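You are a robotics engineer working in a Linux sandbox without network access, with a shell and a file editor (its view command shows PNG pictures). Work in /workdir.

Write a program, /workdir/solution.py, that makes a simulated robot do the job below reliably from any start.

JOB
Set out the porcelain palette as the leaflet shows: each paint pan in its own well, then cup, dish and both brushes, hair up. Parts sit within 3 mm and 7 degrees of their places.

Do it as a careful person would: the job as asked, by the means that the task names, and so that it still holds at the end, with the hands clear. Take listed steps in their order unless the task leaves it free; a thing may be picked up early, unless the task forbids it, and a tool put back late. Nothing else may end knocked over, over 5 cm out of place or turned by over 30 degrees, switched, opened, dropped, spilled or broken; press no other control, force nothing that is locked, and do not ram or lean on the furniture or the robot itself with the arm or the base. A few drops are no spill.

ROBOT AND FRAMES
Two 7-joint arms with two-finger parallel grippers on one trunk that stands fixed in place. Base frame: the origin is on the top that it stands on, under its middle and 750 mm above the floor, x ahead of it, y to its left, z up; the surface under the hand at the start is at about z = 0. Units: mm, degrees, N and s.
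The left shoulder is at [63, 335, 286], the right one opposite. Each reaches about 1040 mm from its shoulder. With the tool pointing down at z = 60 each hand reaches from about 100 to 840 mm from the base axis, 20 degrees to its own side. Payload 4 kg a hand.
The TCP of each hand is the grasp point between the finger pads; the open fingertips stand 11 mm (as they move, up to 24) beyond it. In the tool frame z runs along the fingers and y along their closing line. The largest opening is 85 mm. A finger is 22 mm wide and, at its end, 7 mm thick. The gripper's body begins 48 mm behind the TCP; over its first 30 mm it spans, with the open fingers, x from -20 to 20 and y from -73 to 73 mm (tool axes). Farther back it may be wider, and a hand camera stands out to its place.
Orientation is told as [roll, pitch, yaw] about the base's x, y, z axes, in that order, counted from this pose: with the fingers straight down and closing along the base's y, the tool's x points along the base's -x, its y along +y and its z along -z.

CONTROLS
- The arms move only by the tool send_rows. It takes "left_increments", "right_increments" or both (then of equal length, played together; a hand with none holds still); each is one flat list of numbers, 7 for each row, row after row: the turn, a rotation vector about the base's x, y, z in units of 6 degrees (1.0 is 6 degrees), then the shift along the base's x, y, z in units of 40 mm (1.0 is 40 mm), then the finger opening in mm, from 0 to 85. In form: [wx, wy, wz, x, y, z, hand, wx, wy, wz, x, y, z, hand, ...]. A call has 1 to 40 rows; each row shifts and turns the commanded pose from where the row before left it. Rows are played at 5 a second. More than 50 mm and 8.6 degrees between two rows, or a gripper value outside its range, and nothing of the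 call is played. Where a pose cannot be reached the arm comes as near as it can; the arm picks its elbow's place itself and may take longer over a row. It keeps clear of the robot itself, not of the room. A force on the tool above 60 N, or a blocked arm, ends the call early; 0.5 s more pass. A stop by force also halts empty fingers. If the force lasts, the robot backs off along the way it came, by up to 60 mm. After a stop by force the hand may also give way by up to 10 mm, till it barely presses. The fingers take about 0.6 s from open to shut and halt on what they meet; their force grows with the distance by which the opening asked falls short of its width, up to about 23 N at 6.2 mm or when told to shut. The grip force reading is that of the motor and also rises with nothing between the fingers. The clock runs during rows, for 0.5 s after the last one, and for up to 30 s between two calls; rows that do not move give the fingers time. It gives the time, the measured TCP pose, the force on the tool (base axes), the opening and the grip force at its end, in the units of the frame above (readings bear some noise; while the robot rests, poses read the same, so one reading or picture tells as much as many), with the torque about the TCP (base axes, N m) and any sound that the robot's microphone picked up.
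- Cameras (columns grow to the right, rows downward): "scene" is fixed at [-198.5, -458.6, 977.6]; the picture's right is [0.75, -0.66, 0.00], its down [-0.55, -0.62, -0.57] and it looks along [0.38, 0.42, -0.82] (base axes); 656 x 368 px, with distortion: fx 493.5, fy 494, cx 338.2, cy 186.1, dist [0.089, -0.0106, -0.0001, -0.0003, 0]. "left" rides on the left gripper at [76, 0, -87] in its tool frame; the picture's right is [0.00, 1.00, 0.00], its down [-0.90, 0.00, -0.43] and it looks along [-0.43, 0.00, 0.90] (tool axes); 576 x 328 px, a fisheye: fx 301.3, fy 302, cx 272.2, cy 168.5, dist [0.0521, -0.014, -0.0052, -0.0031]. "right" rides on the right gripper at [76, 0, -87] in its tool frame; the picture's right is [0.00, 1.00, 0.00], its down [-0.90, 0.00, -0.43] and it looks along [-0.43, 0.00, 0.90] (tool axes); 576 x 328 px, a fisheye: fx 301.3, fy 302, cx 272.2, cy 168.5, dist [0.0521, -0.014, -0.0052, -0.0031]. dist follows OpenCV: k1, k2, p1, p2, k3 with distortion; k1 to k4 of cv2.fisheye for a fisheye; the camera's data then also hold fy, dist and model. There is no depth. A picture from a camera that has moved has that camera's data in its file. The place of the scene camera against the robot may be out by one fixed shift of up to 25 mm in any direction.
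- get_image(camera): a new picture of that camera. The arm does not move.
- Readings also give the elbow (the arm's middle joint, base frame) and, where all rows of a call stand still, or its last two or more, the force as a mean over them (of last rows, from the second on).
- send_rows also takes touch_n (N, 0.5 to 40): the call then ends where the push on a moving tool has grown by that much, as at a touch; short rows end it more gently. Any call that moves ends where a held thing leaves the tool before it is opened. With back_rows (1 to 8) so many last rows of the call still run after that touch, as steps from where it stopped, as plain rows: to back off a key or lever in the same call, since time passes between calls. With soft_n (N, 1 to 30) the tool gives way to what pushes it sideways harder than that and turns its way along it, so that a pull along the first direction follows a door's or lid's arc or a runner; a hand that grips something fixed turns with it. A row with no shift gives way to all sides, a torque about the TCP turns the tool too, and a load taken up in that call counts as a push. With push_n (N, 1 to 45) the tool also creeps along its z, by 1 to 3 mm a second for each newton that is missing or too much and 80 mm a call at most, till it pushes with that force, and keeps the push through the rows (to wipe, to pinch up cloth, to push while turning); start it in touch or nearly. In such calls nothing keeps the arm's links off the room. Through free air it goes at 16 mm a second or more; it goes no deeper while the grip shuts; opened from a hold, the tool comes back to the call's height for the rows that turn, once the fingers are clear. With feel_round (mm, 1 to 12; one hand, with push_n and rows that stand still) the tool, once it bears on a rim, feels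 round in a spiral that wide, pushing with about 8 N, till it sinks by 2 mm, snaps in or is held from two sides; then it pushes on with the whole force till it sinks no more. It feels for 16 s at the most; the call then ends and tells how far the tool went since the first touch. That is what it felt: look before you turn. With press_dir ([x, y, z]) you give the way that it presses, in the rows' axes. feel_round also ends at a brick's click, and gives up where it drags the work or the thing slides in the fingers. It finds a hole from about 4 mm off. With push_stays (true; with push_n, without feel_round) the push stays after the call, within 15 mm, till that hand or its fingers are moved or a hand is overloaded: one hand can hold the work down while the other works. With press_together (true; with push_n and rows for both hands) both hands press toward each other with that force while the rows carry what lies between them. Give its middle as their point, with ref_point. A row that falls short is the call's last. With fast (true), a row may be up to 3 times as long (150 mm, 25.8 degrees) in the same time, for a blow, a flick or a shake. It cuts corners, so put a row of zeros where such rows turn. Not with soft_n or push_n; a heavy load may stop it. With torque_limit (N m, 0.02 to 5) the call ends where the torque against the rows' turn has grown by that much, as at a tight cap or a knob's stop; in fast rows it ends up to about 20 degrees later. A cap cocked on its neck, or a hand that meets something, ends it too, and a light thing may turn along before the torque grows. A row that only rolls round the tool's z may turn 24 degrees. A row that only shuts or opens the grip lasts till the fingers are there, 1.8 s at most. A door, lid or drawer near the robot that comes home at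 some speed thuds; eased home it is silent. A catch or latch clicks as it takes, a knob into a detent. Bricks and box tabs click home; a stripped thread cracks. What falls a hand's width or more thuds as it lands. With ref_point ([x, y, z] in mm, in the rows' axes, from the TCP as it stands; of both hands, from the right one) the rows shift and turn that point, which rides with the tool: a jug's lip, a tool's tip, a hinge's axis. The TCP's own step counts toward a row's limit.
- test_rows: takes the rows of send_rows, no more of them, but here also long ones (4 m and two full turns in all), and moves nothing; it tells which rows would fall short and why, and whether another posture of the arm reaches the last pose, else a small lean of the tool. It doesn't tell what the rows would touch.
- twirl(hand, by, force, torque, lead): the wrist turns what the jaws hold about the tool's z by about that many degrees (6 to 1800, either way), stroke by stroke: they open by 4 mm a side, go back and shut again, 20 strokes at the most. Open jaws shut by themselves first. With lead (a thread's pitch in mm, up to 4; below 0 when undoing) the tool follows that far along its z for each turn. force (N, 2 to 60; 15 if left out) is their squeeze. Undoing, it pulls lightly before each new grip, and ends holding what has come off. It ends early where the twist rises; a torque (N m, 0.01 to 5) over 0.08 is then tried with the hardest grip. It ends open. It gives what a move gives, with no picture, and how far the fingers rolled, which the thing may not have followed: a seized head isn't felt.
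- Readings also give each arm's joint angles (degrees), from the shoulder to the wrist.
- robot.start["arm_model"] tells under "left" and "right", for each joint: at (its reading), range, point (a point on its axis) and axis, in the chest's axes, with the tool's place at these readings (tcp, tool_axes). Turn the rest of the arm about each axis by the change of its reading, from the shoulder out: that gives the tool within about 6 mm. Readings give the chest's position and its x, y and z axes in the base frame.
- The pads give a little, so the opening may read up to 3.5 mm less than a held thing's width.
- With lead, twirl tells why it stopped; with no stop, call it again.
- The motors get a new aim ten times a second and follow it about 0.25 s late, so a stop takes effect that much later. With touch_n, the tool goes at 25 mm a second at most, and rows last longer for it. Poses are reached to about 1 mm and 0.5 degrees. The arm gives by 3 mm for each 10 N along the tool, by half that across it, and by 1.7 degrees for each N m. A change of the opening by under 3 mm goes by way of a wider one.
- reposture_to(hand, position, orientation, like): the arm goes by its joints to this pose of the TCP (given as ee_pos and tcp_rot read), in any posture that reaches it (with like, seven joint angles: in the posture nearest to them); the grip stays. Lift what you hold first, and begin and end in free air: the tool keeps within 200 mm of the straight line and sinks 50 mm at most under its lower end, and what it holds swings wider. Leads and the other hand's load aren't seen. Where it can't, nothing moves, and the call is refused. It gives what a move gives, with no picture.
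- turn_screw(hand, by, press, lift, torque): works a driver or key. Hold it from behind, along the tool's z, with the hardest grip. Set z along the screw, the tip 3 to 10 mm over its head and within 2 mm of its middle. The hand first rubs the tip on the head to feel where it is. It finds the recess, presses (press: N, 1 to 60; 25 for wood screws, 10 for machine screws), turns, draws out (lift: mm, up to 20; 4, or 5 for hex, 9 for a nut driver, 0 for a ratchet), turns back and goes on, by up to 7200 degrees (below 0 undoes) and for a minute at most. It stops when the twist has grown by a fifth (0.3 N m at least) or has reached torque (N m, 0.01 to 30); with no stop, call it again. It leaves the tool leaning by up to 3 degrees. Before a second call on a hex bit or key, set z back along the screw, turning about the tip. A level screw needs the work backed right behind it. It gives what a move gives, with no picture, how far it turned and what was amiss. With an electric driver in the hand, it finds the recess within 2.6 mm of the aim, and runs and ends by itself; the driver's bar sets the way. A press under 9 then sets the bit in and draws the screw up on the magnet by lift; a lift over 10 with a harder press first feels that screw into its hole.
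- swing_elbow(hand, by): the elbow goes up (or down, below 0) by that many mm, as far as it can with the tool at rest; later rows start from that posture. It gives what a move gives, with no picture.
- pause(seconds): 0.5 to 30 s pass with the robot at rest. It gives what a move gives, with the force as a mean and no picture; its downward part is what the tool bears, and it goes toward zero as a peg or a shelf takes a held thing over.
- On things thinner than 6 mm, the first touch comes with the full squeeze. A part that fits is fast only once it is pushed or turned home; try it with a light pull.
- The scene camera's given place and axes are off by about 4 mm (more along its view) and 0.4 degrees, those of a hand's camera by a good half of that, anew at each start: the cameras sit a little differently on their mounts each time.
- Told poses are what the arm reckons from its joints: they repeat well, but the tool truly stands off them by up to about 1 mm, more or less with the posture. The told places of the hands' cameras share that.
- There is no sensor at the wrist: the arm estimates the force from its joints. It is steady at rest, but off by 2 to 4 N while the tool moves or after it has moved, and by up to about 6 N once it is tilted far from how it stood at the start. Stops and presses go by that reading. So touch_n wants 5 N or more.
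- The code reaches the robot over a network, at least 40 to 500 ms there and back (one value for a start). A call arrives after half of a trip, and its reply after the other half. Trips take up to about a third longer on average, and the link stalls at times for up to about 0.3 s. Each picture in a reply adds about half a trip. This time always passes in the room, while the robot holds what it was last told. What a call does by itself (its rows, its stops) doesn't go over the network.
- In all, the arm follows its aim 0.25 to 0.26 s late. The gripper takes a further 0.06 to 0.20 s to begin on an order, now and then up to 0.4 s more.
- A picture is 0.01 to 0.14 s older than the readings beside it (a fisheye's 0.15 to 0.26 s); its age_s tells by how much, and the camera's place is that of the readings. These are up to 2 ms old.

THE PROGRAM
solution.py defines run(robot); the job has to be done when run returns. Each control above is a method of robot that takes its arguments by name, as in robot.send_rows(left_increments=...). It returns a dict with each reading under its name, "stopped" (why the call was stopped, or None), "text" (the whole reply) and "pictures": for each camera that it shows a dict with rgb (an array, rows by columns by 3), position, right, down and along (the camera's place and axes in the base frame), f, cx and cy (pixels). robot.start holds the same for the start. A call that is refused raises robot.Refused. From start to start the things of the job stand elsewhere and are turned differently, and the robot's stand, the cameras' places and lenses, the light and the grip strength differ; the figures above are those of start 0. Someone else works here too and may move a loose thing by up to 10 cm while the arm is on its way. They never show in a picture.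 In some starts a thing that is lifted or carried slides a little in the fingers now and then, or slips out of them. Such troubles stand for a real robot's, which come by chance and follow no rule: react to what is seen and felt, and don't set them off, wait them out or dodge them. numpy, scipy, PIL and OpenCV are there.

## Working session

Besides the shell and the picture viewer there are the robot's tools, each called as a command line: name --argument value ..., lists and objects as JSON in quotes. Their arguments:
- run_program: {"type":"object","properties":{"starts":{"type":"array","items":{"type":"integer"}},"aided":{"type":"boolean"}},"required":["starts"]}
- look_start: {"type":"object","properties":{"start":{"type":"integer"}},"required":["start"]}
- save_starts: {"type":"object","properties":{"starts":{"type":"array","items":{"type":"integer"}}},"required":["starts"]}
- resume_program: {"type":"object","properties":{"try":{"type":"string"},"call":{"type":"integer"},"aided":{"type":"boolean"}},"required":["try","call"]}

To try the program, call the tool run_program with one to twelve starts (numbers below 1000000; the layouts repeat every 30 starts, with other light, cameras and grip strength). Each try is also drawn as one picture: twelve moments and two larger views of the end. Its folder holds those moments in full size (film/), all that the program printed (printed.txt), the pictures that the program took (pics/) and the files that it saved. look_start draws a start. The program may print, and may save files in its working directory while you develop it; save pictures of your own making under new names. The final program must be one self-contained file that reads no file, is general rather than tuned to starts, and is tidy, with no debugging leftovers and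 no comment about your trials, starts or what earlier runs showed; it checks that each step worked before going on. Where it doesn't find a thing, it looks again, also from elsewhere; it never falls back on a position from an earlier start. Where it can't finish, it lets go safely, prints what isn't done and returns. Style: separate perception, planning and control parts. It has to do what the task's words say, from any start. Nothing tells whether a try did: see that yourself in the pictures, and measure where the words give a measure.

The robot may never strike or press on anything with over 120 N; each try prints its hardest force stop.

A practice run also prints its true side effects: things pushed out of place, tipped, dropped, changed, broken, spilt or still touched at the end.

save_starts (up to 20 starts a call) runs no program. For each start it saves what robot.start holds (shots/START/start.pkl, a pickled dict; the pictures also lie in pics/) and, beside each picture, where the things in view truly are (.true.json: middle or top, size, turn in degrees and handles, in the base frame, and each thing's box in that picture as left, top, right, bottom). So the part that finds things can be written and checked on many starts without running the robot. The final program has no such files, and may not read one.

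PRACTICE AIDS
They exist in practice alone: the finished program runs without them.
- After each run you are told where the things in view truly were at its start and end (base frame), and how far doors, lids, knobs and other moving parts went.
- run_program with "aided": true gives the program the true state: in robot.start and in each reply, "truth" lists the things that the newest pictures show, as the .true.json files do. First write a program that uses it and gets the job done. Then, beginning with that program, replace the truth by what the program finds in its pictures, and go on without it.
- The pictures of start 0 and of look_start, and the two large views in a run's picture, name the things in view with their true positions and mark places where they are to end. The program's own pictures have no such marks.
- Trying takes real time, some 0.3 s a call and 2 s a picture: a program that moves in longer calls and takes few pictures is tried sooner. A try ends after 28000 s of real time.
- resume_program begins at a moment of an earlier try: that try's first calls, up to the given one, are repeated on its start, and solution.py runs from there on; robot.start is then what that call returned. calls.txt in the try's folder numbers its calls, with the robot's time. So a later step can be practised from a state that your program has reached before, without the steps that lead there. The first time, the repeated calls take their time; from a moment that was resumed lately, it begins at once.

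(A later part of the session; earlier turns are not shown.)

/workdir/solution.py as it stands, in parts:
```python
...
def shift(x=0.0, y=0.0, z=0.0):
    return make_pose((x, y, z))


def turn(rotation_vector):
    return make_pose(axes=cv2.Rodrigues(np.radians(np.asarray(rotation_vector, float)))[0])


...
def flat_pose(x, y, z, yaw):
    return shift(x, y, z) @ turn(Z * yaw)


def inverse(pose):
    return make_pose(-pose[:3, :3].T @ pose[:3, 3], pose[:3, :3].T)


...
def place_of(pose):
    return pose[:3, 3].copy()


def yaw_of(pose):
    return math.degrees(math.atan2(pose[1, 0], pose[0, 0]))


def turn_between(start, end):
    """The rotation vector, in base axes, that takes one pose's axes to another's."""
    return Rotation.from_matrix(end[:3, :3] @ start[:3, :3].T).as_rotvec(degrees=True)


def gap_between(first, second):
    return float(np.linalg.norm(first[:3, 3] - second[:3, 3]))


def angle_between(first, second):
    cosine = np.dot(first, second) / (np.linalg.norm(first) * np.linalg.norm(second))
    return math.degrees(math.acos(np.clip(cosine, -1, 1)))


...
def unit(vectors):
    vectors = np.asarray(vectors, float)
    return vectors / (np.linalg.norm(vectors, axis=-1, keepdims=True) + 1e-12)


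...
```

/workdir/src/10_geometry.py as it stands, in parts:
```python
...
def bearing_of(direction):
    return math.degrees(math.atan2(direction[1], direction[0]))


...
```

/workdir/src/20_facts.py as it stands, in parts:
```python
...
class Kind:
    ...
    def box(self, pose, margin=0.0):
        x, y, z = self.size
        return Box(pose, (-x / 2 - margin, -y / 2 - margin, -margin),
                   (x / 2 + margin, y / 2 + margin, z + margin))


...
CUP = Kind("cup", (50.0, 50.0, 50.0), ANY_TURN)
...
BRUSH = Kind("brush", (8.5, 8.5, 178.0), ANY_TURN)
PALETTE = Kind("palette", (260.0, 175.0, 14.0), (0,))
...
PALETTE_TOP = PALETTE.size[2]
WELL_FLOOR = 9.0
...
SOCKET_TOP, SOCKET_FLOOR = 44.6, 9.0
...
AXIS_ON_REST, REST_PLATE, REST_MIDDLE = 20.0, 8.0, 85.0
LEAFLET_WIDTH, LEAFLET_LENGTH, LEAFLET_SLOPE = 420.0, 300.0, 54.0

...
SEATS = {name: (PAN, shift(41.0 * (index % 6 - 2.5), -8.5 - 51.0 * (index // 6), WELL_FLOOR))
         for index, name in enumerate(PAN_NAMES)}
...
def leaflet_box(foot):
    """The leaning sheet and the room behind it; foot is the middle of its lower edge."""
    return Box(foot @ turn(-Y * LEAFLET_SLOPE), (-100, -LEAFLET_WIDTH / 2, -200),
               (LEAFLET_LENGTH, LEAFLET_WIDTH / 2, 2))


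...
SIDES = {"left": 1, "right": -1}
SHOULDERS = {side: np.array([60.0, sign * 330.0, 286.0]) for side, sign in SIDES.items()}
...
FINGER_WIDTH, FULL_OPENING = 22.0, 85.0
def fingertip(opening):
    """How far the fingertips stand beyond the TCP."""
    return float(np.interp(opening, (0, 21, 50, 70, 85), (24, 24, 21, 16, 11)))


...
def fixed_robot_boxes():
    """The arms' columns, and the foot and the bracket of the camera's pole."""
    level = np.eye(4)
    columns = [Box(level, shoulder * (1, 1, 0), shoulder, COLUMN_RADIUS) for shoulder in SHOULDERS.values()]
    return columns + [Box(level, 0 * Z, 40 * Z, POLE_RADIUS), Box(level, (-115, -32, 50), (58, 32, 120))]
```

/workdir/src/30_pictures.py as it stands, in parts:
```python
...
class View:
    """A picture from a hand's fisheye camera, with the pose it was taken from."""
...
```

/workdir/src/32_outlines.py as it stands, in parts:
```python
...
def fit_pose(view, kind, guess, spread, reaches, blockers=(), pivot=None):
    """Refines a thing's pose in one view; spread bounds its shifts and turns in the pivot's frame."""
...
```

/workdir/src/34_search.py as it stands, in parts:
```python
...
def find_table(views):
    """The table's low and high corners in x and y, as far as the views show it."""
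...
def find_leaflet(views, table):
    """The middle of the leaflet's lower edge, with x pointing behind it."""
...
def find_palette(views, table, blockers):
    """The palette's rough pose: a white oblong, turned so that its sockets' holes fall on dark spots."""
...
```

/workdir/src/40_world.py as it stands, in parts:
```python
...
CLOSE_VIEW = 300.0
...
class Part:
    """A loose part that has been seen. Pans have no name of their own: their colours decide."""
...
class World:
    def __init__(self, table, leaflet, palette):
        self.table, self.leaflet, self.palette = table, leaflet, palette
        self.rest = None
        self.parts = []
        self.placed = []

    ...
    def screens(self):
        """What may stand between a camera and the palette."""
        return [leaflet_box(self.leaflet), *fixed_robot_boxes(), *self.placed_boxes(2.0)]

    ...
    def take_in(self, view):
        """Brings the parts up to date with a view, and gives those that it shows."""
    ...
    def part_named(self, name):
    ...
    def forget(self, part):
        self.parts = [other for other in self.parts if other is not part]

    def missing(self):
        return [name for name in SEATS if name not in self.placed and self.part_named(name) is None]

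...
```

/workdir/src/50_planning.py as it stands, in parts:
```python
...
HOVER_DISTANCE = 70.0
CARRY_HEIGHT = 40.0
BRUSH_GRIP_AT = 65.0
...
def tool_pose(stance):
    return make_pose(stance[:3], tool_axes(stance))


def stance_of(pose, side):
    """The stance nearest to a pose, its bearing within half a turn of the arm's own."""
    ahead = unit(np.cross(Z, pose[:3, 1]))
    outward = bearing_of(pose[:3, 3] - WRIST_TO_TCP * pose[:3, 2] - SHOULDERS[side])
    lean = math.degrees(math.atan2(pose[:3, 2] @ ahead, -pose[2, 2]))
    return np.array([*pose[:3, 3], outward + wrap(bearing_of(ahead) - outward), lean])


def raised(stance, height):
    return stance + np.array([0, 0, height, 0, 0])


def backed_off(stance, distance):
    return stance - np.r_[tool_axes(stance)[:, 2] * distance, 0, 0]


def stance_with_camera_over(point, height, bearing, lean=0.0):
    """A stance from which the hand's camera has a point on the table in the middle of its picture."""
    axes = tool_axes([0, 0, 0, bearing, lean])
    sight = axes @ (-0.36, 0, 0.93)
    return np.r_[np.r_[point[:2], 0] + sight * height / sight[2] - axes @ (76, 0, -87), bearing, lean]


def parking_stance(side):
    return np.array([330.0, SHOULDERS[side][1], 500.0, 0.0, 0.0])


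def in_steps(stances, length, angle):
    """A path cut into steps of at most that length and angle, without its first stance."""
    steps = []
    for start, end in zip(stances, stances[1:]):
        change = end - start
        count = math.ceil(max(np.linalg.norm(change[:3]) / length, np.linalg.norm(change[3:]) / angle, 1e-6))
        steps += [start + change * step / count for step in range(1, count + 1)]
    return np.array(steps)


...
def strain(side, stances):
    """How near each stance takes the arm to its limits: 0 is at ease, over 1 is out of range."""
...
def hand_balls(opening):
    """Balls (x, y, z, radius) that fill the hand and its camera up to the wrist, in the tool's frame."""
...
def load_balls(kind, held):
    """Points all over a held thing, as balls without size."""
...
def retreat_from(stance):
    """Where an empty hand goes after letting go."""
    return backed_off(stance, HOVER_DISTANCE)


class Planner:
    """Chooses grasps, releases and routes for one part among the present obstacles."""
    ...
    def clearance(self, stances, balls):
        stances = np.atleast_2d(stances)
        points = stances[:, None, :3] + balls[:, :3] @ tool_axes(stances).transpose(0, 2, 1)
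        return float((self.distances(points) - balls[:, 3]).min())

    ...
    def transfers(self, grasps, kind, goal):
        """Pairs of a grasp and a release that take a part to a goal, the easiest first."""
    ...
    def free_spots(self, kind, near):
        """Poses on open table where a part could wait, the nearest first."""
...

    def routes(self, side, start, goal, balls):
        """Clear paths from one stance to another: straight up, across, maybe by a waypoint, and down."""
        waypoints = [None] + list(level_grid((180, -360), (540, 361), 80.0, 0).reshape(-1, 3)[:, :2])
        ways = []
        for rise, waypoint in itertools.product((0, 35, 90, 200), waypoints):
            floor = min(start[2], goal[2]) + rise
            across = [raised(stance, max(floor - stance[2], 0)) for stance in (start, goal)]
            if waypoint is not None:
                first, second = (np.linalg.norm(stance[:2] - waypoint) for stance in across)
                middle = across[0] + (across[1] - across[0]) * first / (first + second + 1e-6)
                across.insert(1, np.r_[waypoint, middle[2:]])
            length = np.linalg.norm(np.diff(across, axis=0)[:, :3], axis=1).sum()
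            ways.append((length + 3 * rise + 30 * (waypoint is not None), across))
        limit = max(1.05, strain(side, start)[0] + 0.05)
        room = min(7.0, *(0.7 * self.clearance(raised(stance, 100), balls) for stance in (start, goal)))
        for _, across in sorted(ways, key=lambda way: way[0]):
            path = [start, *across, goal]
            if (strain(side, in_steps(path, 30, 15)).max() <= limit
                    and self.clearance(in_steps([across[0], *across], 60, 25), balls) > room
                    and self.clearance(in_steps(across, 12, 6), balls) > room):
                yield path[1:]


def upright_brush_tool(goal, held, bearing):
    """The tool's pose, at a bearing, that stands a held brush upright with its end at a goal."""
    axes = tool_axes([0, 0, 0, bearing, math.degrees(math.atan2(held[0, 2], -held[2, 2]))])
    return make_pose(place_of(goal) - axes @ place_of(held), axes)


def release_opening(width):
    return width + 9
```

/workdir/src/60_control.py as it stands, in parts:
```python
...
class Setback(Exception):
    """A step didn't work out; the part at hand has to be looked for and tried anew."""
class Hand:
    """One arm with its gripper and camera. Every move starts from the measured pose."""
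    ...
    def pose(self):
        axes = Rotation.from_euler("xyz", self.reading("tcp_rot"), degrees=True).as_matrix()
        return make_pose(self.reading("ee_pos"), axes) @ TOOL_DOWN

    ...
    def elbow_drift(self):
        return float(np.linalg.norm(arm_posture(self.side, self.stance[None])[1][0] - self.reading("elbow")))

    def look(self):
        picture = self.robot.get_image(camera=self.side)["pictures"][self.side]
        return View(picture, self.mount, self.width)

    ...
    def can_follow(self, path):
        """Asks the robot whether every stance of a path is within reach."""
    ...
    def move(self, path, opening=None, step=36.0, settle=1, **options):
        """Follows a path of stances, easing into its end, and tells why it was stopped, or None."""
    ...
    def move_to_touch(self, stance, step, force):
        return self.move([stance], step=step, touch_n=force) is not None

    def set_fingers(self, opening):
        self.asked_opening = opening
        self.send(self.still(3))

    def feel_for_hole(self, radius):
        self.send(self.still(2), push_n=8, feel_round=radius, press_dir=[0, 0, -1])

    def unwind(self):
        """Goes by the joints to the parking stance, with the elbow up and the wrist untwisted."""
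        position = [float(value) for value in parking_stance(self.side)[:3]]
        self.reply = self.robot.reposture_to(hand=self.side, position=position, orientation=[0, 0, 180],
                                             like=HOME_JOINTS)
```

```bash
cd /workdir && python3 - <<'E'
s=open('src/50_planning.py').read()
s=s.replace("room = min(7.0, *(0.7 * self.clearance(raised(stance, 100), balls) for stance in (start, goal)))","room = min(7.0, self.clearance([raised(start, 100), raised(goal, 100)], balls) - 2)")
s=s.replace("np.array([330.0, SHOULDERS[side][1], 500.0, 0.0, 0.0])","np.array([340.0, SIDES[side] * 320.0, 500.0, 0.0, 0.0])")
s=s.replace('''    def routes(self, side''','''    def viewpoints(self, side, point, height, spin=0.0):
        """Stances from which a hand's camera looks at a point, with its wrist turned by about spin."""
        options = []
        for bearing, lean, higher, inward in itertools.product(range(0, 360, 20), (0, 15, -15, -30, 30), (0, 70), (0, 70)):
            aim = point[:2] + inward * unit((380, SHOULDERS[side][1] / 2) - point[:2])
            stance = stance_of(tool_pose(stance_with_camera_over(aim, height + higher, bearing, lean)), side)
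            turned = stance[3] - bearing_of(stance[:3] - SHOULDERS[side])
            options.append((abs(turned - spin) / 40 + abs(lean - 5) / 25 + higher / 70 + inward / 50, stance))
        efforts = strain(side, np.array([stance for _, stance in options]))
        for index in np.argsort([cost for cost, _ in options] + efforts):
            stance = options[index][1]
            if efforts[index] < 0.9 and self.clearance(stance, hand_balls(FULL_OPENING)) > 20:
                yield stance

    def routes(self, side''')
s=s.replace('''def in_steps(''','''def survey_stances(side):
    """Stances from which one hand's camera sees its half of the table."""
    mirror = (1, SIDES[side], 1, SIDES[side], 1)
    return np.array([(330, 325, 330, 10, 0), (500, 320, 330, 0, 0), (480, 60, 330, -20, 0),
                     (320, 100, 330, -40, 0), (330, 260, 330, 80, 0)], float) * mirror


def search_points(table, first):
    """Points to look at for a lost part: round a likely place, then all over the table."""
    (_, right), (far, left) = table
    points = [np.array([x, y]) for x in np.arange(120, far - 80, 170) for y in np.arange(right + 120, left, 190)]
    if first is None:
        return sorted(points, key=lambda point: point[1])
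    return [first[:2], first[:2]] + sorted(points, key=lambda point: np.linalg.norm(point - first[:2]))


def in_steps(''')
open('src/50_planning.py','w').write(s)
s=open('src/40_world.py').read()
s=s.replace("""        self.table, self.leaflet, self.palette = table, leaflet, palette
""","""        behind_leaflet = leaflet[0, 3] + LEAFLET_DEPTH
        self.table = (table[0], np.array([max(table[1][0], behind_leaflet), table[1][1]]))
        self.leaflet, self.palette = leaflet, palette
""")
open('src/40_world.py','w').write(s)
s=open('src/20_facts.py').read()
s=s.replace("LEAFLET_WIDTH, LEAFLET_LENGTH, LEAFLET_SLOPE = 420.0, 300.0, 54.0","LEAFLET_WIDTH, LEAFLET_LENGTH, LEAFLET_DEPTH, LEAFLET_SLOPE = 420.0, 300.0, 190.0, 54.0")
open('src/20_facts.py','w').write(s)
E
cat > src/70_job.py <<'E'
# ----------------------------------------------------------------------------
# The job
# ----------------------------------------------------------------------------

TRIES_PER_PART = 7
PALETTE_SPREAD = (6, 6, 0.7, 0.12, 0.12, 2)


class Job:
    def __init__(self, robot):
        self.robot = robot
        self.hands = {side: Hand(robot, side) for side in SIDES}
        self.world = None
        self.last_seen = {}

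    # Moving about

    def park(self, hand):
        if np.abs(hand.stance - parking_stance(hand.side)).max() > 5:
            self.travel(hand, parking_stance(hand.side), Planner(self.world))
        if hand.elbow_drift() > 90:
            hand.unwind()

    def call_up(self, side):
        """Gives one hand the table to itself."""
        for hand in self.hands.values():
            if hand.side != side or hand.elbow_drift() > 200:
                self.park(hand)
        return self.hands[side]

    def travel(self, hand, goal, planner, opening=None, load=None, then=()):
        """Takes a hand to a stance by a clear route, from which it can go on to further stances."""
        balls = hand_balls(max(hand.width, opening or 0))
        balls = balls if load is None else np.r_[balls, load]
        for path in itertools.islice(planner.routes(hand.side, hand.stance, goal, balls), 0, 12, 4):
            if hand.can_follow([*path, *then]):
                stop = hand.move(path, opening, step=40.0 if load is None else 30.0)
                if stop or gap_between(hand.pose, tool_pose(goal)) > 5:
                    raise Setback(f"the {hand.side} hand was held up on its way: {stop}")
                return
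        raise OutOfReach(f"the {hand.side} hand has no way there")

    def look_at(self, side, point, height, spin=0.0):
        """A view of a point from one hand's camera, or None if it can't get one."""
        hand, planner = self.call_up(side), Planner(self.world)
        for stance in itertools.islice(planner.viewpoints(side, point, height, spin), 4):
            try:
                self.travel(hand, stance, planner, FULL_OPENING)
                return hand.look()
            except OutOfReach:
                continue
        return None

    # Getting to know the table

    def get_ready(self):
        for hand in sorted(self.hands.values(), key=lambda hand: -SIDES[hand.side] * hand.stance[1]):
            above = np.r_[hand.stance[:2] - (20, 0), max(hand.stance[2], 380), hand.stance[3:]]
            hand.move([above, np.r_[400, SIDES[hand.side] * 320, 420, above[3:]]])
            hand.unwind()
        views = self.survey(0.0)
        self.world = lay_of_the_land(views)
        if self.world is None:
            views += self.survey(60.0)
            self.world = lay_of_the_land(views)
        if self.world is None:
            raise Setback("the palette or the leaflet is nowhere to be seen")
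        for side in reversed(SIDES):
            self.calibrate_camera(side)
        for view in views:
            self.world.take_in(view)
        for name in self.world.missing():
            self.locate(name)

    def survey(self, higher):
        views = []
        for hand in self.hands.values():
            for stance in survey_stances(hand.side):
                hand.move([raised(stance, higher)])
                views.append(hand.look())
            hand.move([parking_stance(hand.side)])
        return views

    def calibrate_camera(self, side):
        world = self.world
        for height in (235.0, 275.0):
            views = [self.look_at(side, place_of(world.palette), height, spin) for spin in (-95, 0, 95)]
            views = [view for view in views if view is not None]
            if len(views) < 2:
                continue
            found = find_palette(views, world.table, world.screens())
            guesses = [world.palette, world.palette @ turn(Z * 180)] + [found] * (found is not None)
            fit, error = max((calibrate(views, guess, world.screens()) for guess in guesses),
                             key=lambda result: result[0].support)
            if fit.support > 0.4:
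                world.palette, self.hands[side].mount.error = levelled(fit.pose), error
                return
        raise Setback(f"the {side} camera gets no clear view of the palette")

    def locate(self, name):
        """The part of that name, looked for from many places if it isn't known; None if it is lost."""
        world = self.world
        points = search_points(world.table, self.last_seen.get(name))
        for point, spin in zip(points, itertools.cycle((0, 70, 0, -70))):
            if world.part_named(name) is not None:
                break
            view = self.look_at("left" if point[1] > 0 else "right", point, 300.0, spin)
            if view is not None:
                world.take_in(view)
        return world.part_named(name)

    def sight_palette(self, view, blockers=()):
        """The palette's pose as a view shows it, or None if it isn't where it was."""
        world = self.world
        fit = fit_pose(view, PALETTE, world.palette, PALETTE_SPREAD, (10, 5, 2.5, 2), [*world.screens(), *blockers])
        if fit.agreeing < 25 or fit.support < 0.35:
            return None
        world.palette = levelled(fit.pose)
        return fit.pose

    # Handling one part

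    def set_out(self, name):
        """Brings one part into its seat, starting anew after each setback."""
        refused = []
        for _ in range(TRIES_PER_PART):
            try:
                part = self.locate(name)
                if part is None:
                    break
                self.last_seen[name] = place_of(part.pose)
                if self.transfer(name, part, refused):
                    return
            except Setback as setback:
                print(f"{name}: {setback}")
                self.recover()

    def choose(self, name, part, refused):
        """A grasp and a release for a part, and its goal if that is a halt on the table."""
        planner = Planner(self.world, part)
        now = {side: hand.stance for side, hand in self.hands.items()}

        def allowed(grasps):
            return [grasp for grasp in grasps if not any(
                side == grasp.side and np.abs(stance - grasp.stance).max() < 6 for side, stance in refused)]

        seat = self.world.seat(name)
        for grasp, release in planner.transfers(allowed(planner.grasps(part, now)), part.kind, seat):
            return grasp, release, None
        grasps = allowed(planner.grasps(part, now, deep=True))[:6]
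        for spot in itertools.islice(planner.free_spots(part.kind, (part.pose + seat)[:3, 3] / 2), 300):
            for grasp, release in planner.transfers(grasps, part.kind, spot)[:1]:
                waiting = Part(part.kind, spot, part.name, 0.0)
                if planner.transfers(planner.grasps(waiting, now), part.kind, seat):
                    return grasp, release, spot
        raise Setback("no hand can take it to its place")

    def transfer(self, name, part, refused):
        """Picks a part up and puts it into its seat, or nearer to it; tells whether it is seated."""
        for _ in range(4):
            grasp, release, halt = self.choose(name, part, refused)
            hand = self.call_up(grasp.side)
            hover = backed_off(grasp.stance, HOVER_DISTANCE)
            if part.seen_from < CLOSE_VIEW and part in self.in_sight and np.abs(hover - hand.stance).max() < 12:
                break
            try:
                self.travel(hand, hover, Planner(self.world), grasp.opening, then=[grasp.stance])
            except OutOfReach:
                refused.append((grasp.side, grasp.stance))
                continue
            self.in_sight = self.world.take_in(hand.look())
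            if part not in self.in_sight:
                self.world.forget(part)
                raise Setback("it isn't where it was seen")
            if self.world.part_named(name) is not part:
                raise Setback("close up, it has another colour")
        else:
            raise Setback("no hand gets to it")
        self.in_sight = []
        load = self.pick_up(hand, part, grasp)
        self.carry(load, release)
        if halt is not None:
            self.set_down(load, release)
            return False
        self.insert(load, name)
        return True

    def pick_up(self, hand, part, grasp):
        if hand.move([backed_off(grasp.stance, 45)], grasp.opening, settle=0):
            raise Setback("something is in the way")
        if hand.move_to_touch(grasp.stance, 5.0, 9) and gap_between(hand.pose, tool_pose(grasp.stance)) > 2.5:
            raise Setback("the fingers met something on their way down")
        hand.set_fingers(0.0)
        if not -4 < hand.width - grasp.width < 2:
            raise Setback(f"the fingers closed to {hand.width:.1f} mm")
        view = hand.look()
        held = inverse(view.tool) @ part.pose
        load = Load(hand, part, grasp.width, centred(held, part.kind))
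        fit = load.fit(view, (2, 1, 0.2, 0.1, 0.1, 0.5))
        self.note("gripped", view, load, fit)
        load.held = inverse(view.tool) @ fit.pose
        return load

    def carry(self, load, release):
        hand, kind = load.hand, load.part.kind
        lift = CARRY_HEIGHT + (kind is BRUSH) * 20
        stop = hand.move([raised(hand.stance, lift)], step=15.0, settle=0)
        if stop or not load.is_there():
            raise Setback(f"it slipped from the fingers: {stop}")
        self.travel(hand, raised(release, lift - WELL_FLOOR), Planner(self.world, load.part),
                    load=load_balls(kind, load.held), then=[release])
        if not load.is_there():
            raise Setback("it slipped from the fingers")

    def set_down(self, load, release):
        hand = load.hand
        hand.move([raised(release, 8)], step=15.0, settle=0)
        hand.move_to_touch(raised(release, -4), 1.5, 6)
        load.part.pose = levelled(hand.pose @ load.held) if load.part.kind is not BRUSH else hand.pose @ load.held
        self.let_go(load)

    def let_go(self, load):
        hand = load.hand
        hand.set_fingers(release_opening(load.width))
        stance = hand.stance
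        hand.move([backed_off(stance, 12), retreat_from(stance)], step=20.0)

    def insert(self, load, name):
        hand, kind = load.hand, load.part.kind
        depth = SOCKET_TOP - SOCKET_FLOOR if kind is BRUSH else PALETTE_TOP - WELL_FLOOR
        seat = self.world.seat(name)
        for attempt in range(3):
            hand.move([raised(load.stance_for(seat), depth + 8)], step=15.0, settle=2)
            view = hand.look()
            fit = load.fit(view, (2, 1, 1.5, 0.3, 3, 0.5))
            self.note("over seat", view, load, fit)
            load.held = inverse(view.tool) @ fit.pose
            palette = self.sight_palette(view, [kind.box(fit.pose, 3)])
            if palette is None:
                raise Setback("the palette isn't where it was")
            seat = palette @ SEATS[name][1]
            target = load.stance_for(seat)
            hand.move([raised(target, depth + 8), raised(target, depth + 3)], step=5.0)
            hand.move_to_touch(raised(target, -5), 2.0 if kind is BRUSH else 1.5, 6)
            self.note("touch", hand.stance - target)
            if hand.stance[2] - target[2] > depth / 2:
                hand.feel_for_hole(3.5)
                self.note("felt", hand.stance - target, hand.reply["stopped"])
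            if not load.is_there():
                raise Setback("it slipped from the fingers")
            if hand.stance[2] - target[2] < depth / 2:
                break
            hand.move([raised(hand.stance, 8)], step=5.0, settle=0)
        else:
            raise Setback("it doesn't go into its seat")
        self.let_go(load)
        self.world.forget(load.part)
        self.world.placed.append(name)
        self.note("placed", hand.look(), name)

    def note(self, *facts):
        pass

    def recover(self):
        for hand in self.hands.values():
            if hand.stance[2] < 120:
                hand.set_fingers(max(hand.width + 9, 30.0) if hand.asked_opening == 0 else hand.asked_opening)
                hand.move([raised(hand.stance, 70)], step=20.0)

    def carry_out(self):
        self.in_sight = []
        self.get_ready()
        for name in SEATS:
            self.set_out(name)
        for hand in self.hands.values():
            self.park(hand)


class OutOfReach(Setback):
    """The arm can't make a move that was planned."""


def levelled(pose):
    return flat_pose(*pose[:2, 3], 0, yaw_of(pose))


def lay_of_the_land(views):
    table = find_table(views)
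    leaflet = None if table is None else find_leaflet(views, table)
    palette = None if leaflet is None else find_palette(views, table, [leaflet_box(leaflet), *fixed_robot_boxes()])
    return None if palette is None else World(table, leaflet, palette)


def centred(held, kind):
    """A part's pose in the tool once the closing fingers have centred and squared it."""
    across = held[1, :3].copy()
    if kind is BRUSH:
        across[2] = 0
    elif kind is CUP:
        across[2] = 0
    else:
        across = np.round(across)
    now = held[:3, :3] @ unit(across)
    grip = carry(held, Z * (BRUSH_GRIP_AT if kind is BRUSH else 0))
    square = turn(unit(np.cross(now, Y)) * angle_between(now, Y))
    return shift(grip[0], 0, grip[2]) @ square @ shift(*-grip) @ held


@dataclass
class Load:
    """A part in a hand."""
    hand: Hand
    part: Part
    width: float
    held: np.ndarray

    def is_there(self):
        return self.hand.width > self.width - 4.5

    def fit(self, view, spread):
        pivot = view.tool @ shift(z=fingertip(self.width) - 5)
        return fit_pose(view, self.part.kind, view.tool @ self.held, spread, (8, 4, 2.5), pivot=pivot)

    def stance_for(self, goal):
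        """The stance near the present one that puts the part at a goal."""
        now = self.hand.stance
        if self.part.kind is BRUSH:
            return stance_of(upright_brush_tool(goal, self.held, now[3]), self.hand.side)
        turns = self.part.kind.same_at
        if self.part.kind is CUP:
            turns = [yaw_of(inverse(goal) @ self.hand.pose @ self.held)]
        poses = [goal @ turn(Z * angle) @ inverse(self.held) for angle in turns]
        stance = min((stance_of(pose, self.hand.side) for pose in poses), key=lambda stance: abs(stance[3] - now[3]))
        stance[:3] += place_of(goal) - place_of(tool_pose(stance) @ self.held)
        return stance


def run(robot):
    Job(robot).carry_out()
E
cat > dev/hooks.py <<'E'

# ---- dev hooks
import pickle as _pk, time as _time
_LOG=[]; _STATE={'n':0,'truth':None,'t':0}
np.set_printoptions(suppress=True,precision=2,linewidth=220)
_look=Hand.look
def _look2(self):
    r=self.robot.get_image(camera=self.side); _STATE['n']+=1
    v=View(r["pictures"][self.side],self.mount,self.width); v.n=_STATE['n']; v.truth=r.get('truth'); v.opening=self.width; v.side=self.side
    _LOG.append(('look',v.n,self.side,self.width,self.mount.told,self.mount.error.copy(),v.truth,_STATE.get('name')))
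    return v
Hand.look=_look2
_send=Hand.send
def _send2(self,rows,**o):
    s=_send(self,rows,**o); _STATE['t']=self.reply['time_s']
    if s and 'touch_n' not in o and 'push_n' not in o: print('   STOP',self.side,_STATE['t'],s,self.stance,self.width)
    return s
Hand.send=_send2
_cf=Hand.can_follow
def _cf2(self,path):
    ok=_cf(self,path)
    if not ok: print('   cannot follow',self.side,self.stance,np.array(path).round().tolist())
    return ok
Hand.can_follow=_cf2
_unw=Hand.unwind
def _unw2(self):
    print('   unwind',self.side,round(self.elbow_drift())); _unw(self)
Hand.unwind=_unw2
def _six(a,b):
    d=inverse(a)@b; return np.r_[d[:3,3],Rotation.from_matrix(d[:3,:3]).as_rotvec(degrees=True)]
def _note(self,what,*f):
    if what in('gripped','over seat'):
        v,load,fit=f; new=inverse(v.tool)@fit.pose
        print('  ',what,'pic',v.n,'w',load.hand.width,'d',(new-load.held)[:3,3],turn_between(load.held,new),fit.agreeing,fit.in_view,'drift',round(load.hand.elbow_drift()))
        _LOG.append((what,v.n,load.part.kind.name,load.held.copy(),new,self.world.palette.copy(),list(self.world.placed)))
    elif what=='placed':
        _LOG.append((what,f[0].n,f[1],self.world.palette.copy(),list(self.world.placed)))
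    else: print('  ',what,*[x[:50] if isinstance(x,str) else x for x in f])
Job.note=_note
_pick=Job.pick_up
def _pick2(self,hand,part,grasp):
    print('   pick',hand.side,grasp.stance,grasp.opening,'pic',_STATE['n']); _LOG.append(('pick',_STATE['n'],part.kind.name,part.pose.copy())); return _pick(self,hand,part,grasp)
Job.pick_up=_pick2
_so=Job.set_out
def _so2(self,name,*a):
    print(name,_STATE['t']); _STATE['name']=name; return _so(self,name,*a)
Job.set_out=_so2
_cal=calibrate
def calibrate(views,palette,blockers):
    fit,e=_cal(views,palette,blockers); print('   cal',len(views),fit.agreeing,fit.in_view,fit.pose[:3,3],round(yaw_of(fit.pose),2),_six(np.eye(4),e)); return fit,e
_sp=Job.sight_palette
def _sp2(self,view,blockers=()):
    old=self.world.palette; f=fit_pose(view,PALETTE,old,PALETTE_SPREAD,(10,5,2.5,2),[*self.world.screens(),*blockers]); print('   pal',f.agreeing,f.in_view,_six(old,f.pose)); return _sp(self,view,blockers)
Job.sight_palette=_sp2
_co=Job.carry_out
def _co2(self):
    try: _co(self)
    finally:
        w=self.world
        _pk.dump((_LOG,w and (w.table,w.leaflet,w.palette)),open('log.pkl','wb')); print('END',_STATE['t'],w and len(w.placed),'cpu',round(_time.process_time()))
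        print('\n'*40)
Job.carry_out=_co2
E
cat > dev/build.py <<'E'
import glob,sys
s=''.join(open(f).read() for f in sorted(glob.glob('/workdir/src/*.py')))
if '--dev' in sys.argv: s+=open('/workdir/dev/hooks.py').read()
compile(s,'solution.py','exec'); open('/workdir/solution.py','w').write(s); print(len(s.splitlines()),'lines')
E
python3 dev/build.py --dev; python3 -m pyflakes solution.py 2>&1 | head
```

```text
1689 lines
python3.13: No module named pyflakes
```

run_program --starts '[0,3]' --aided true

```text
start 0: the program ran to its end; ended at 1330 s after 718 calls; force stops 0; side effects: none; picture: runs/007_start0/film.png
truly, at the start (base frame, mm): porcelain palette middle [374.0, -24.0, 23.0], turned 75.0 degrees; yellow paint pan middle [134.0, -196.0, 8.0], turned -58.0 degrees; orange paint pan middle [180.0, 78.0, 8.0], turned 158.0 degrees; red paint pan middle [224.0, -80.0, 8.0], turned 33.0 degrees; pink paint pan middle [434.0, 258.0, 8.0], turned 6.0 degrees; purple paint pan middle [272.0, 207.0, 8.0], turned -92.0 degrees; blue paint pan middle [357.0, -258.0, 8.0], turned -115.0 degrees; teal paint pan middle [396.0, 193.0, 8.0], turned 62.0 degrees; green paint pan middle [443.0, -467.0, 8.0], turned 114.0 degrees; ochre paint pan middle [224.0, -169.0, 8.0], turned 96.0 degrees; brown paint pan middle [439.0, -212.0, 8.0], turned 144.0 degrees; grey paint pan middle [449.0, 154.0, 8.0], turned 91.0 degrees; black paint pan middle [76.0, 241.0, 8.0], turned -14.0 degrees; water cup middle [431.0, 393.0, 25.0], turned 83.0 degrees; mixing dish middle [326.0, 269.0, 10.0], turned 39.0 degrees; red mop brush middle [360.0, -406.0, 20.0], turned -98.0 degrees
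truly, at the end (base frame, mm): porcelain palette middle [374.0, -24.0, 23.0], turned 75.0 degrees; yellow paint pan middle [356.0, -125.0, 17.0], turned -105.0 degrees; orange paint pan middle [367.0, -86.0, 17.0], turned 76.0 degrees; red paint pan middle [376.0, -47.0, 17.0], turned 76.0 degrees; pink paint pan middle [387.0, -6.0, 17.0], turned 76.0 degrees; purple paint pan middle [398.0, 33.0, 17.0], turned -105.0 degrees; blue paint pan middle [408.0, 73.0, 17.0], turned -105.0 degrees; teal paint pan middle [405.0, -138.0, 17.0], turned 75.0 degrees; green paint pan middle [416.0, -99.0, 17.0], turned 75.0 degrees; ochre paint pan middle [426.0, -59.0, 17.0], turned 76.0 degrees; brown paint pan middle [436.0, -19.0, 17.0], turned 75.0 degrees; grey paint pan middle [446.0, 20.0, 17.0], turned 75.0 degrees; black paint pan middle [459.0, 60.0, 21.0], turned -104.0 degrees; water cup middle [301.0, -101.0, 35.0], turned 81.0 degrees; mixing dish middle [320.0, -20.0, 26.0], turned 75.0 degrees; red mop brush middle [360.0, -406.0, 20.0], turned -98.0 degrees
ght [ 75.09 231.44  27.96  75.06  40.  ] 43.0 pic 66
   gripped pic 67 w 21.2 d [-1.31 -0.82  0.08] [-0.   -0.    0.11] 46 50 drift 171
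   unwind right 136
   pick right [270.98 138.77  31.5   89.33   0.  ] 43.0 pic 69
   gripped pic 70 w 20.7 d [-0.59 -0.02  0.03] [0.   0.   0.01] 38 50 drift 87
   over seat pic 71 w 20.7 d [-0.87  0.88  2.34] [ 0.   -0.06  0.08] 46 50 drift 4
   pal 9 9 [-0.32 -0.    0.06 -0.01  0.   -0.03]
black pan: the palette isn't where it was
black pan: it isn't where it was seen
cup 782.8
   pick left [429.86 393.69  49.     1.94   0.  ] 72.0 pic 99
   gripped pic 100 w 49.6 d [0.69 0.91 0.03] [-0.    0.01  0.  ] 21 79 drift 122
   over seat pic 101 w 49.6 d [-0.49 -0.82  2.19] [ 0.08  1.25 -0.01] 61 80 drift 121
   pal 83 84 [1.42 1.83 0.13 0.   0.02 0.4 ]
   touch [ 0.73 -0.16  2.63 -0.1   0.  ]
   felt [-0.17 -0.26 -2.27  2.6   1.3 ] stopped in row 2 (left hand): it sank and bears ag
dish 830.5
   pick right [327.26 268.2   30.    38.37   0.  ] 72.0 pic 103
   gripped pic 104 w 50.0 d [-0.67 -0.55  0.11] [-0.    0.03 -0.1 ] 49 85 drift 109
   over seat pic 105 w 50.0 d [-1.1   0.55  2.6 ] [ 0.04  1.42 -0.17] 59 86 drift 110
   pal 32 46 [ 0.65 -3.36  0.36  0.   -0.04 -0.42]
   touch [ 0.53  0.22  4.39 -0.22  0.02]
   felt [ 4.83 -7.18  3.09 -0.72  0.22] None
   over seat pic 106 w 50.0 d [-0.09  0.01  0.01] [ 0.01  1.04 -0.07] 62 86 drift 123
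   pal 31 59 [ 1.3  -0.18  0.29 -0.01 -0.04 -0.05]
   touch [0.26 0.39 3.85 0.39 0.15]
   felt [-0.54  2.69  2.85  0.99  0.25] None
   over seat pic 107 w 50.0 d [ 0.07  0.01 -0.19] [-0.02  1.02 -0.03] 54 86 drift 134
   pal 33 46 [ 0.83 -0.03  0.14  0.   -0.03  0.03]
   touch [ 0.19 -0.2   3.96 -0.   -0.11]
   felt [-1.61  0.6   3.26 -1.31  0.19] None
dish: it doesn't go into its seat
dish: it isn't where it was seen
   unwind right 141
red brush 1089.1
red brush: it isn't where it was seen
red brush: it isn't where it was seen
red brush: it isn't where it was seen
red brush: it isn't where it was seen
red brush: it isn't where it was seen
red brush: it isn't where it was seen
red brush: it isn't where it was seen
black brush 1180.8
black brush: it isn't where it was seen
black brush: it isn't where it was seen
black brush: it isn't where it was seen
black brush: it isn't where it was seen
black brush: it isn't where it was seen
   unwind right 145
black brush: it isn't where it was seen
black brush: it isn't where it was seen
END 1330.0 12 cpu 83

start 3: the program ran to its end; ended at 1219 s after 613 calls; force stops 0; side effects: none; picture: runs/007_start3/film.png
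truly, at the start (base frame, mm): porcelain palette middle [388.0, 62.0, 23.0], turned -91.0 degrees; yellow paint pan middle [264.0, -421.0, 8.0], turned -7.0 degrees; orange paint pan middle [223.0, 62.0, 8.0], turned 54.0 degrees; red paint pan middle [302.0, -147.0, 8.0], turned 118.0 degrees; pink paint pan middle [252.0, 164.0, 8.0], turned -9.0 degrees; purple paint pan middle [138.0, 327.0, 8.0], turned -95.0 degrees; blue paint pan middle [384.0, -198.0, 8.0], turned 154.0 degrees; teal paint pan middle [227.0, -22.0, 8.0], turned -50.0 degrees; green paint pan middle [456.0, -293.0, 8.0], turned 105.0 degrees; ochre paint pan middle [464.0, -125.0, 8.0], turned 108.0 degrees; brown paint pan middle [182.0, -113.0, 8.0], turned -173.0 degrees; grey paint pan middle [412.0, 320.0, 8.0], turned -68.0 degrees; black paint pan middle [546.0, 248.0, 8.0], turned 31.0 degrees; water cup middle [450.0, 384.0, 25.0], turned -71.0 degrees; mixing dish middle [187.0, 217.0, 10.0], turned -108.0 degrees; red mop brush middle [262.0, -311.0, 20.0], turned -95.0 degrees
truly, at the end (base frame, mm): porcelain palette middle [388.0, 62.0, 23.0], turned -91.0 degrees; yellow paint pan middle [382.0, 164.0, 17.0], turned 88.0 degrees; orange paint pan middle [381.0, 123.0, 17.0], turned 89.0 degrees; red paint pan middle [380.0, 83.0, 17.0], turned 88.0 degrees; pink paint pan middle [378.0, 41.0, 17.0], turned -91.0 degrees; purple paint pan middle [378.0, 0.0, 17.0], turned -91.0 degrees; blue paint pan middle [376.0, -41.0, 17.0], turned 89.0 degrees; teal paint pan middle [330.0, 166.0, 17.0], turned -91.0 degrees; green paint pan middle [329.0, 125.0, 17.0], turned 89.0 degrees; ochre paint pan middle [328.0, 84.0, 17.0], turned 89.0 degrees; brown paint pan middle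 [328.0, 43.0, 17.0], turned -91.0 degrees; grey paint pan middle [326.0, 1.0, 17.0], turned -91.0 degrees; black paint pan middle [326.0, -39.0, 17.0], turned 89.0 degrees; water cup middle [441.0, 152.0, 35.0], turned -77.0 degrees; mixing dish middle [444.0, 79.0, 23.0], turned -91.0 degrees; red mop brush middle [262.0, -311.0, 20.0], turned -95.0 degrees
6 -0.03 -0.1 ]
   touch [ 0.52 -0.19  5.37  0.24 -0.03]
   felt [ 1.92 -0.99 -1.53  0.24 -0.13] stopped in row 2 (left hand): it sank and bears ag
black pan 518.5
   pick left [544.23 249.58  33.05 -58.37  10.  ] 43.0 pic 61
   gripped pic 62 w 21.1 d [0.42 0.33 0.08] [ 0.    0.01 -0.11] 31 50 drift 38
   over seat pic 63 w 21.1 d [-0.2  -0.42  0.77] [-0.02  1.02  0.18] 29 50 drift 155
   pal 56 59 [-0.28  0.4   0.29 -0.    0.02  0.03]
   touch [ 0.21 -1.03  5.45  0.25 -0.15]
   felt [ 3.01  0.47 -0.05  0.07  0.05] stopped in row 2 (left hand): it sank and bears ag
cup 553.4
   pick left [449.02 384.19  49.    65.35   0.  ] 72.0 pic 65
   gripped pic 66 w 49.6 d [ 0.2  -0.3  -0.01] [-0.   -0.01 -0.  ] 28 81 drift 180
   over seat pic 67 w 49.6 d [-1.31  0.14  2.94] [-0.07  0.4   0.  ] 52 81 drift 185
   pal 24 25 [ 0.28  0.24  0.07 -0.01  0.01  0.02]
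cup: the palette isn't where it was
cup: it isn't where it was seen
dish 746.0
   pick right [187.81 219.34  30.    73.14   0.  ] 72.0 pic 95
   gripped pic 96 w 50.0 d [-0.6   0.29  0.14] [-0.01  0.05  0.39] 45 85 drift 132
   over seat pic 97 w 50.0 d [-0.77  0.93  2.43] [ 0.02  1.37 -0.08] 56 85 drift 117
   pal 52 122 [-4.92  2.13  0.31  0.02  0.01 -0.1 ]
   touch [ 0.53  0.54  4.82 -0.05 -0.01]
   felt [ 1.73  3.34  4.32 -0.05  0.09] None
   over seat pic 98 w 50.0 d [-0.57 -0.09  0.4 ] [ 0.02 -0.59 -0.18] 63 85 drift 127
   pal 32 51 [ 0.17 -0.23  0.23 -0.02  0.01 -0.1 ]
   touch [ 0.51  0.06  4.09 -0.07  0.  ]
   felt [2.11 1.36 3.69 0.23 0.7 ] None
   over seat pic 99 w 50.0 d [-0.3  -0.1   0.42] [-0.02 -0.22  0.1 ] 63 85 drift 134
   pal 32 53 [-0.54  0.23  0.13 -0.    0.02  0.02]
   touch [-0.22 -0.05  3.54  0.11  0.17]
   felt [ 7.38 -6.15  3.44  0.01  0.37] None
dish: it doesn't go into its seat
dish: it isn't where it was seen
   unwind left 147
   unwind right 130
red brush 1037.2
red brush: it isn't where it was seen
red brush: it isn't where it was seen
red brush: it isn't where it was seen
red brush: it isn't where it was seen
red brush: it isn't where it was seen
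red brush: it isn't where it was seen
red brush: it isn't where it was seen
black brush 1121.1
black brush: it isn't where it was seen
black brush: it isn't where it was seen
black brush: it isn't where it was seen
black brush: it isn't where it was seen
black brush: it isn't where it was seen
black brush: it isn't where it was seen
black brush: it isn't where it was seen
END 1218.9 12 cpu 70
```

```bash
cd /workdir && wc -l src/*.py | tail -12; grep -v '^$' runs/007_start0/printed.txt | cut -c1-130 | head -48; grep -h 'touch\|felt' runs/007_start3/printed.txt | cut -c1-60 | head -24; ls runs/007_start0
```

```text
   15 src/00_head.py
  102 src/10_geometry.py
  100 src/20_facts.py
  123 src/30_pictures.py
  166 src/32_outlines.py
  271 src/34_search.py
  120 src/40_world.py
  289 src/50_planning.py
  102 src/60_control.py
  339 src/70_job.py
 1627 total
   unwind right 32
   unwind left 22
   cal 3 883 1346 [374.34 -24.59  -0.04] 75.59 [ 0.68  0.8  -3.93  0.55  0.09  0.03]
   cal 3 465 1337 [374.21 -24.77  -0.03] -104.42 [ 0.55 -1.33 -3.56  0.15  0.15  0.06]
   cal 3 883 1346 [374.34 -24.59  -0.04] 75.59 [ 0.68  0.8  -3.93  0.55  0.09  0.03]
   cal 3 1219 1315 [372.61 -24.48   0.02] 75.91 [-1.07 -0.59  1.58  0.15 -0.05 -0.  ]
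   cal 3 500 1316 [372.49 -24.55   0.02] -104.09 [-1.08 -0.76  1.8   0.13 -0.06 -0.01]
   cal 3 1220 1315 [372.61 -24.48   0.02] 75.92 [-1.08 -0.6   1.58  0.15 -0.05 -0.01]
yellow pan 106.4
   pick left [ 133.69 -196.69   31.5    32.02    0.  ] 43.0 pic 17
   gripped pic 18 w 20.7 d [ 0.24 -0.69  0.08] [ 0.    0.02 -0.2 ] 37 50 drift 68
   over seat pic 19 w 20.7 d [ 0.03 -0.11  0.92] [-0.    0.05 -0.04] 37 50 drift 23
   pal 205 221 [0.32 0.95 0.06 0.09 0.06 0.02]
   touch [ 0.08 -0.22  5.25  0.    0.03]
   felt [ 2.58  0.88 -1.05  0.11  0.13] stopped in row 2 (left hand): it sank and bears ag
orange pan 146.4
   pick right [181.64  78.21  31.5   66.3    0.  ] 43.0 pic 21
orange pan: the fingers closed to 0.0 mm
orange pan: it isn't where it was seen
   pick right [238.44 147.86  31.5   67.91   0.  ] 43.0 pic 24
   gripped pic 25 w 20.7 d [ 0.07  0.3  -0.02] [-0.   -0.01  0.1 ] 22 50 drift 125
   over seat pic 26 w 20.7 d [0.35 0.13 1.08] [ 0.01  1.59 -0.09] 28 50 drift 55
   pal 127 219 [-0.31 -1.39 -0.27 -0.09  0.1  -0.35]
   touch [-0.52 -0.12  5.72 -0.01  0.04]
   felt [-1.02  0.58 -0.28  0.09  0.34] stopped in row 2 (right hand): it sank and bears a
red pan 215.9
   pick left [223.98 -80.18  31.5  -56.97   0.  ] 43.0 pic 28
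   gripped pic 29 w 20.7 d [-0.29 -0.6   0.  ] [-0.   -0.   -0.04] 25 50 drift 7
   over seat pic 30 w 20.7 d [-0.07 -0.42  0.63] [-0.01  0.78 -0.1 ] 33 37 drift 26
   pal 253 274 [0.31 0.3  0.27 0.05 0.09 0.35]
   touch [-0.09  0.36  5.57 -0.11  0.26]
   felt [ 1.51  0.06 -0.73  0.09  1.06] stopped in row 2 (left hand): it sank and bears ag
pink pan 250.0
   pick left [432.23 256.15  31.5  -83.52   0.  ] 43.0 pic 32
   gripped pic 33 w 20.7 d [-1.57 -0.23 -0.01] [0.   0.   0.11] 20 50 drift 24
   over seat pic 34 w 20.7 d [ 0.74 -0.27  0.64] [ 0.02  1.72 -0.14] 30 50 drift 38
   pal 250 261 [ 0.16 -0.    0.33  0.02  0.07  0.05]
   touch [ 0.65 -0.34  5.44 -0.05  0.09]
   felt [ 3.45 -0.14 -0.26 -0.05  0.39] stopped in row 2 (left hand): it sank and bears ag
purple pan 281.4
   pick right [270.55 206.69  31.5   -5.71   0.  ] 43.0 pic 36
   gripped pic 37 w 21.2 d [ 1.36 -0.48  0.04] [-0.    0.01  0.  ] 36 50 drift 81
   over seat pic 38 w 21.2 d [ 0.37 -0.07  0.32] [-0.03  1.83  0.05] 35 50 drift 84
   pal 196 226 [-0.36 -0.51  0.19 -0.03 -0.   -0.32]
   touch [-0.44  0.48  0.53 -0.02  0.11]
blue pan 313.4
   pick right [ 358.27 -258.49   31.5   -23.91    0.  ] 43.0 pic 40
   gripped pic 41 w 21.2 d [-0.73 -0.45  0.02] [-0.    0.01 -0.02] 30 50 drift 49
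   touch [-0.29 -0.34  0.48  0.14 -0.27]
   touch [ 0.54 -0.33  5.38  0.01 -0.2 ]
   felt [ 2.84 -0.53 -1.02 -0.09 -0.5 ] stopped in row 2 (le
   touch [-0.01  0.05  4.77 -0.16  0.1 ]
   felt [ 1.89  0.05 -1.63 -0.26  0.6 ] stopped in row 2 (le
   touch [0.48 0.24 5.75 0.31 0.23]
   felt [-0.52 -2.36 -0.75 -0.19  0.63] stopped in row 2 (ri
   touch [ 0.37 -0.73  8.25 -0.12  0.23]
   felt [ 0.47 -2.03  2.35  0.38  0.03] stopped in row 2 (ri
   touch [-0.01  0.11  4.71  0.   -0.29]
   felt [-1.41 -2.29 -1.79  0.01  0.31] stopped in row 2 (ri
   touch [ 0.16 -0.6   5.78  0.39  0.19]
   felt [-1.14 -1.5  -0.52  0.1  -0.11] stopped in row 2 (ri
   touch [-0.25  0.31  4.76  0.1  -0.  ]
   felt [-1.55 -1.89 -1.74  0.09 -0.  ] stopped in row 2 (ri
   touch [-0.14 -0.01  5.98  0.07 -0.04]
   felt [-1.34 -0.41  0.38  0.19  1.06] stopped in row 2 (ri
   touch [ 0.32 -1.41  0.14  0.19  0.27]
   touch [ 0.52 -0.19  5.37  0.24 -0.03]
   felt [ 1.92 -0.99 -1.53  0.24 -0.13] stopped in row 2 (le
   touch [ 0.21 -1.03  5.45  0.25 -0.15]
   felt [ 3.01  0.47 -0.05  0.07  0.05] stopped in row 2 (le
   touch [ 0.53  0.54  4.82 -0.05 -0.01]
   felt [ 1.73  3.34  4.32 -0.05  0.09] None
calls.txt
film
film.png
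log.pkl
pics
printed.txt
solution.py
```

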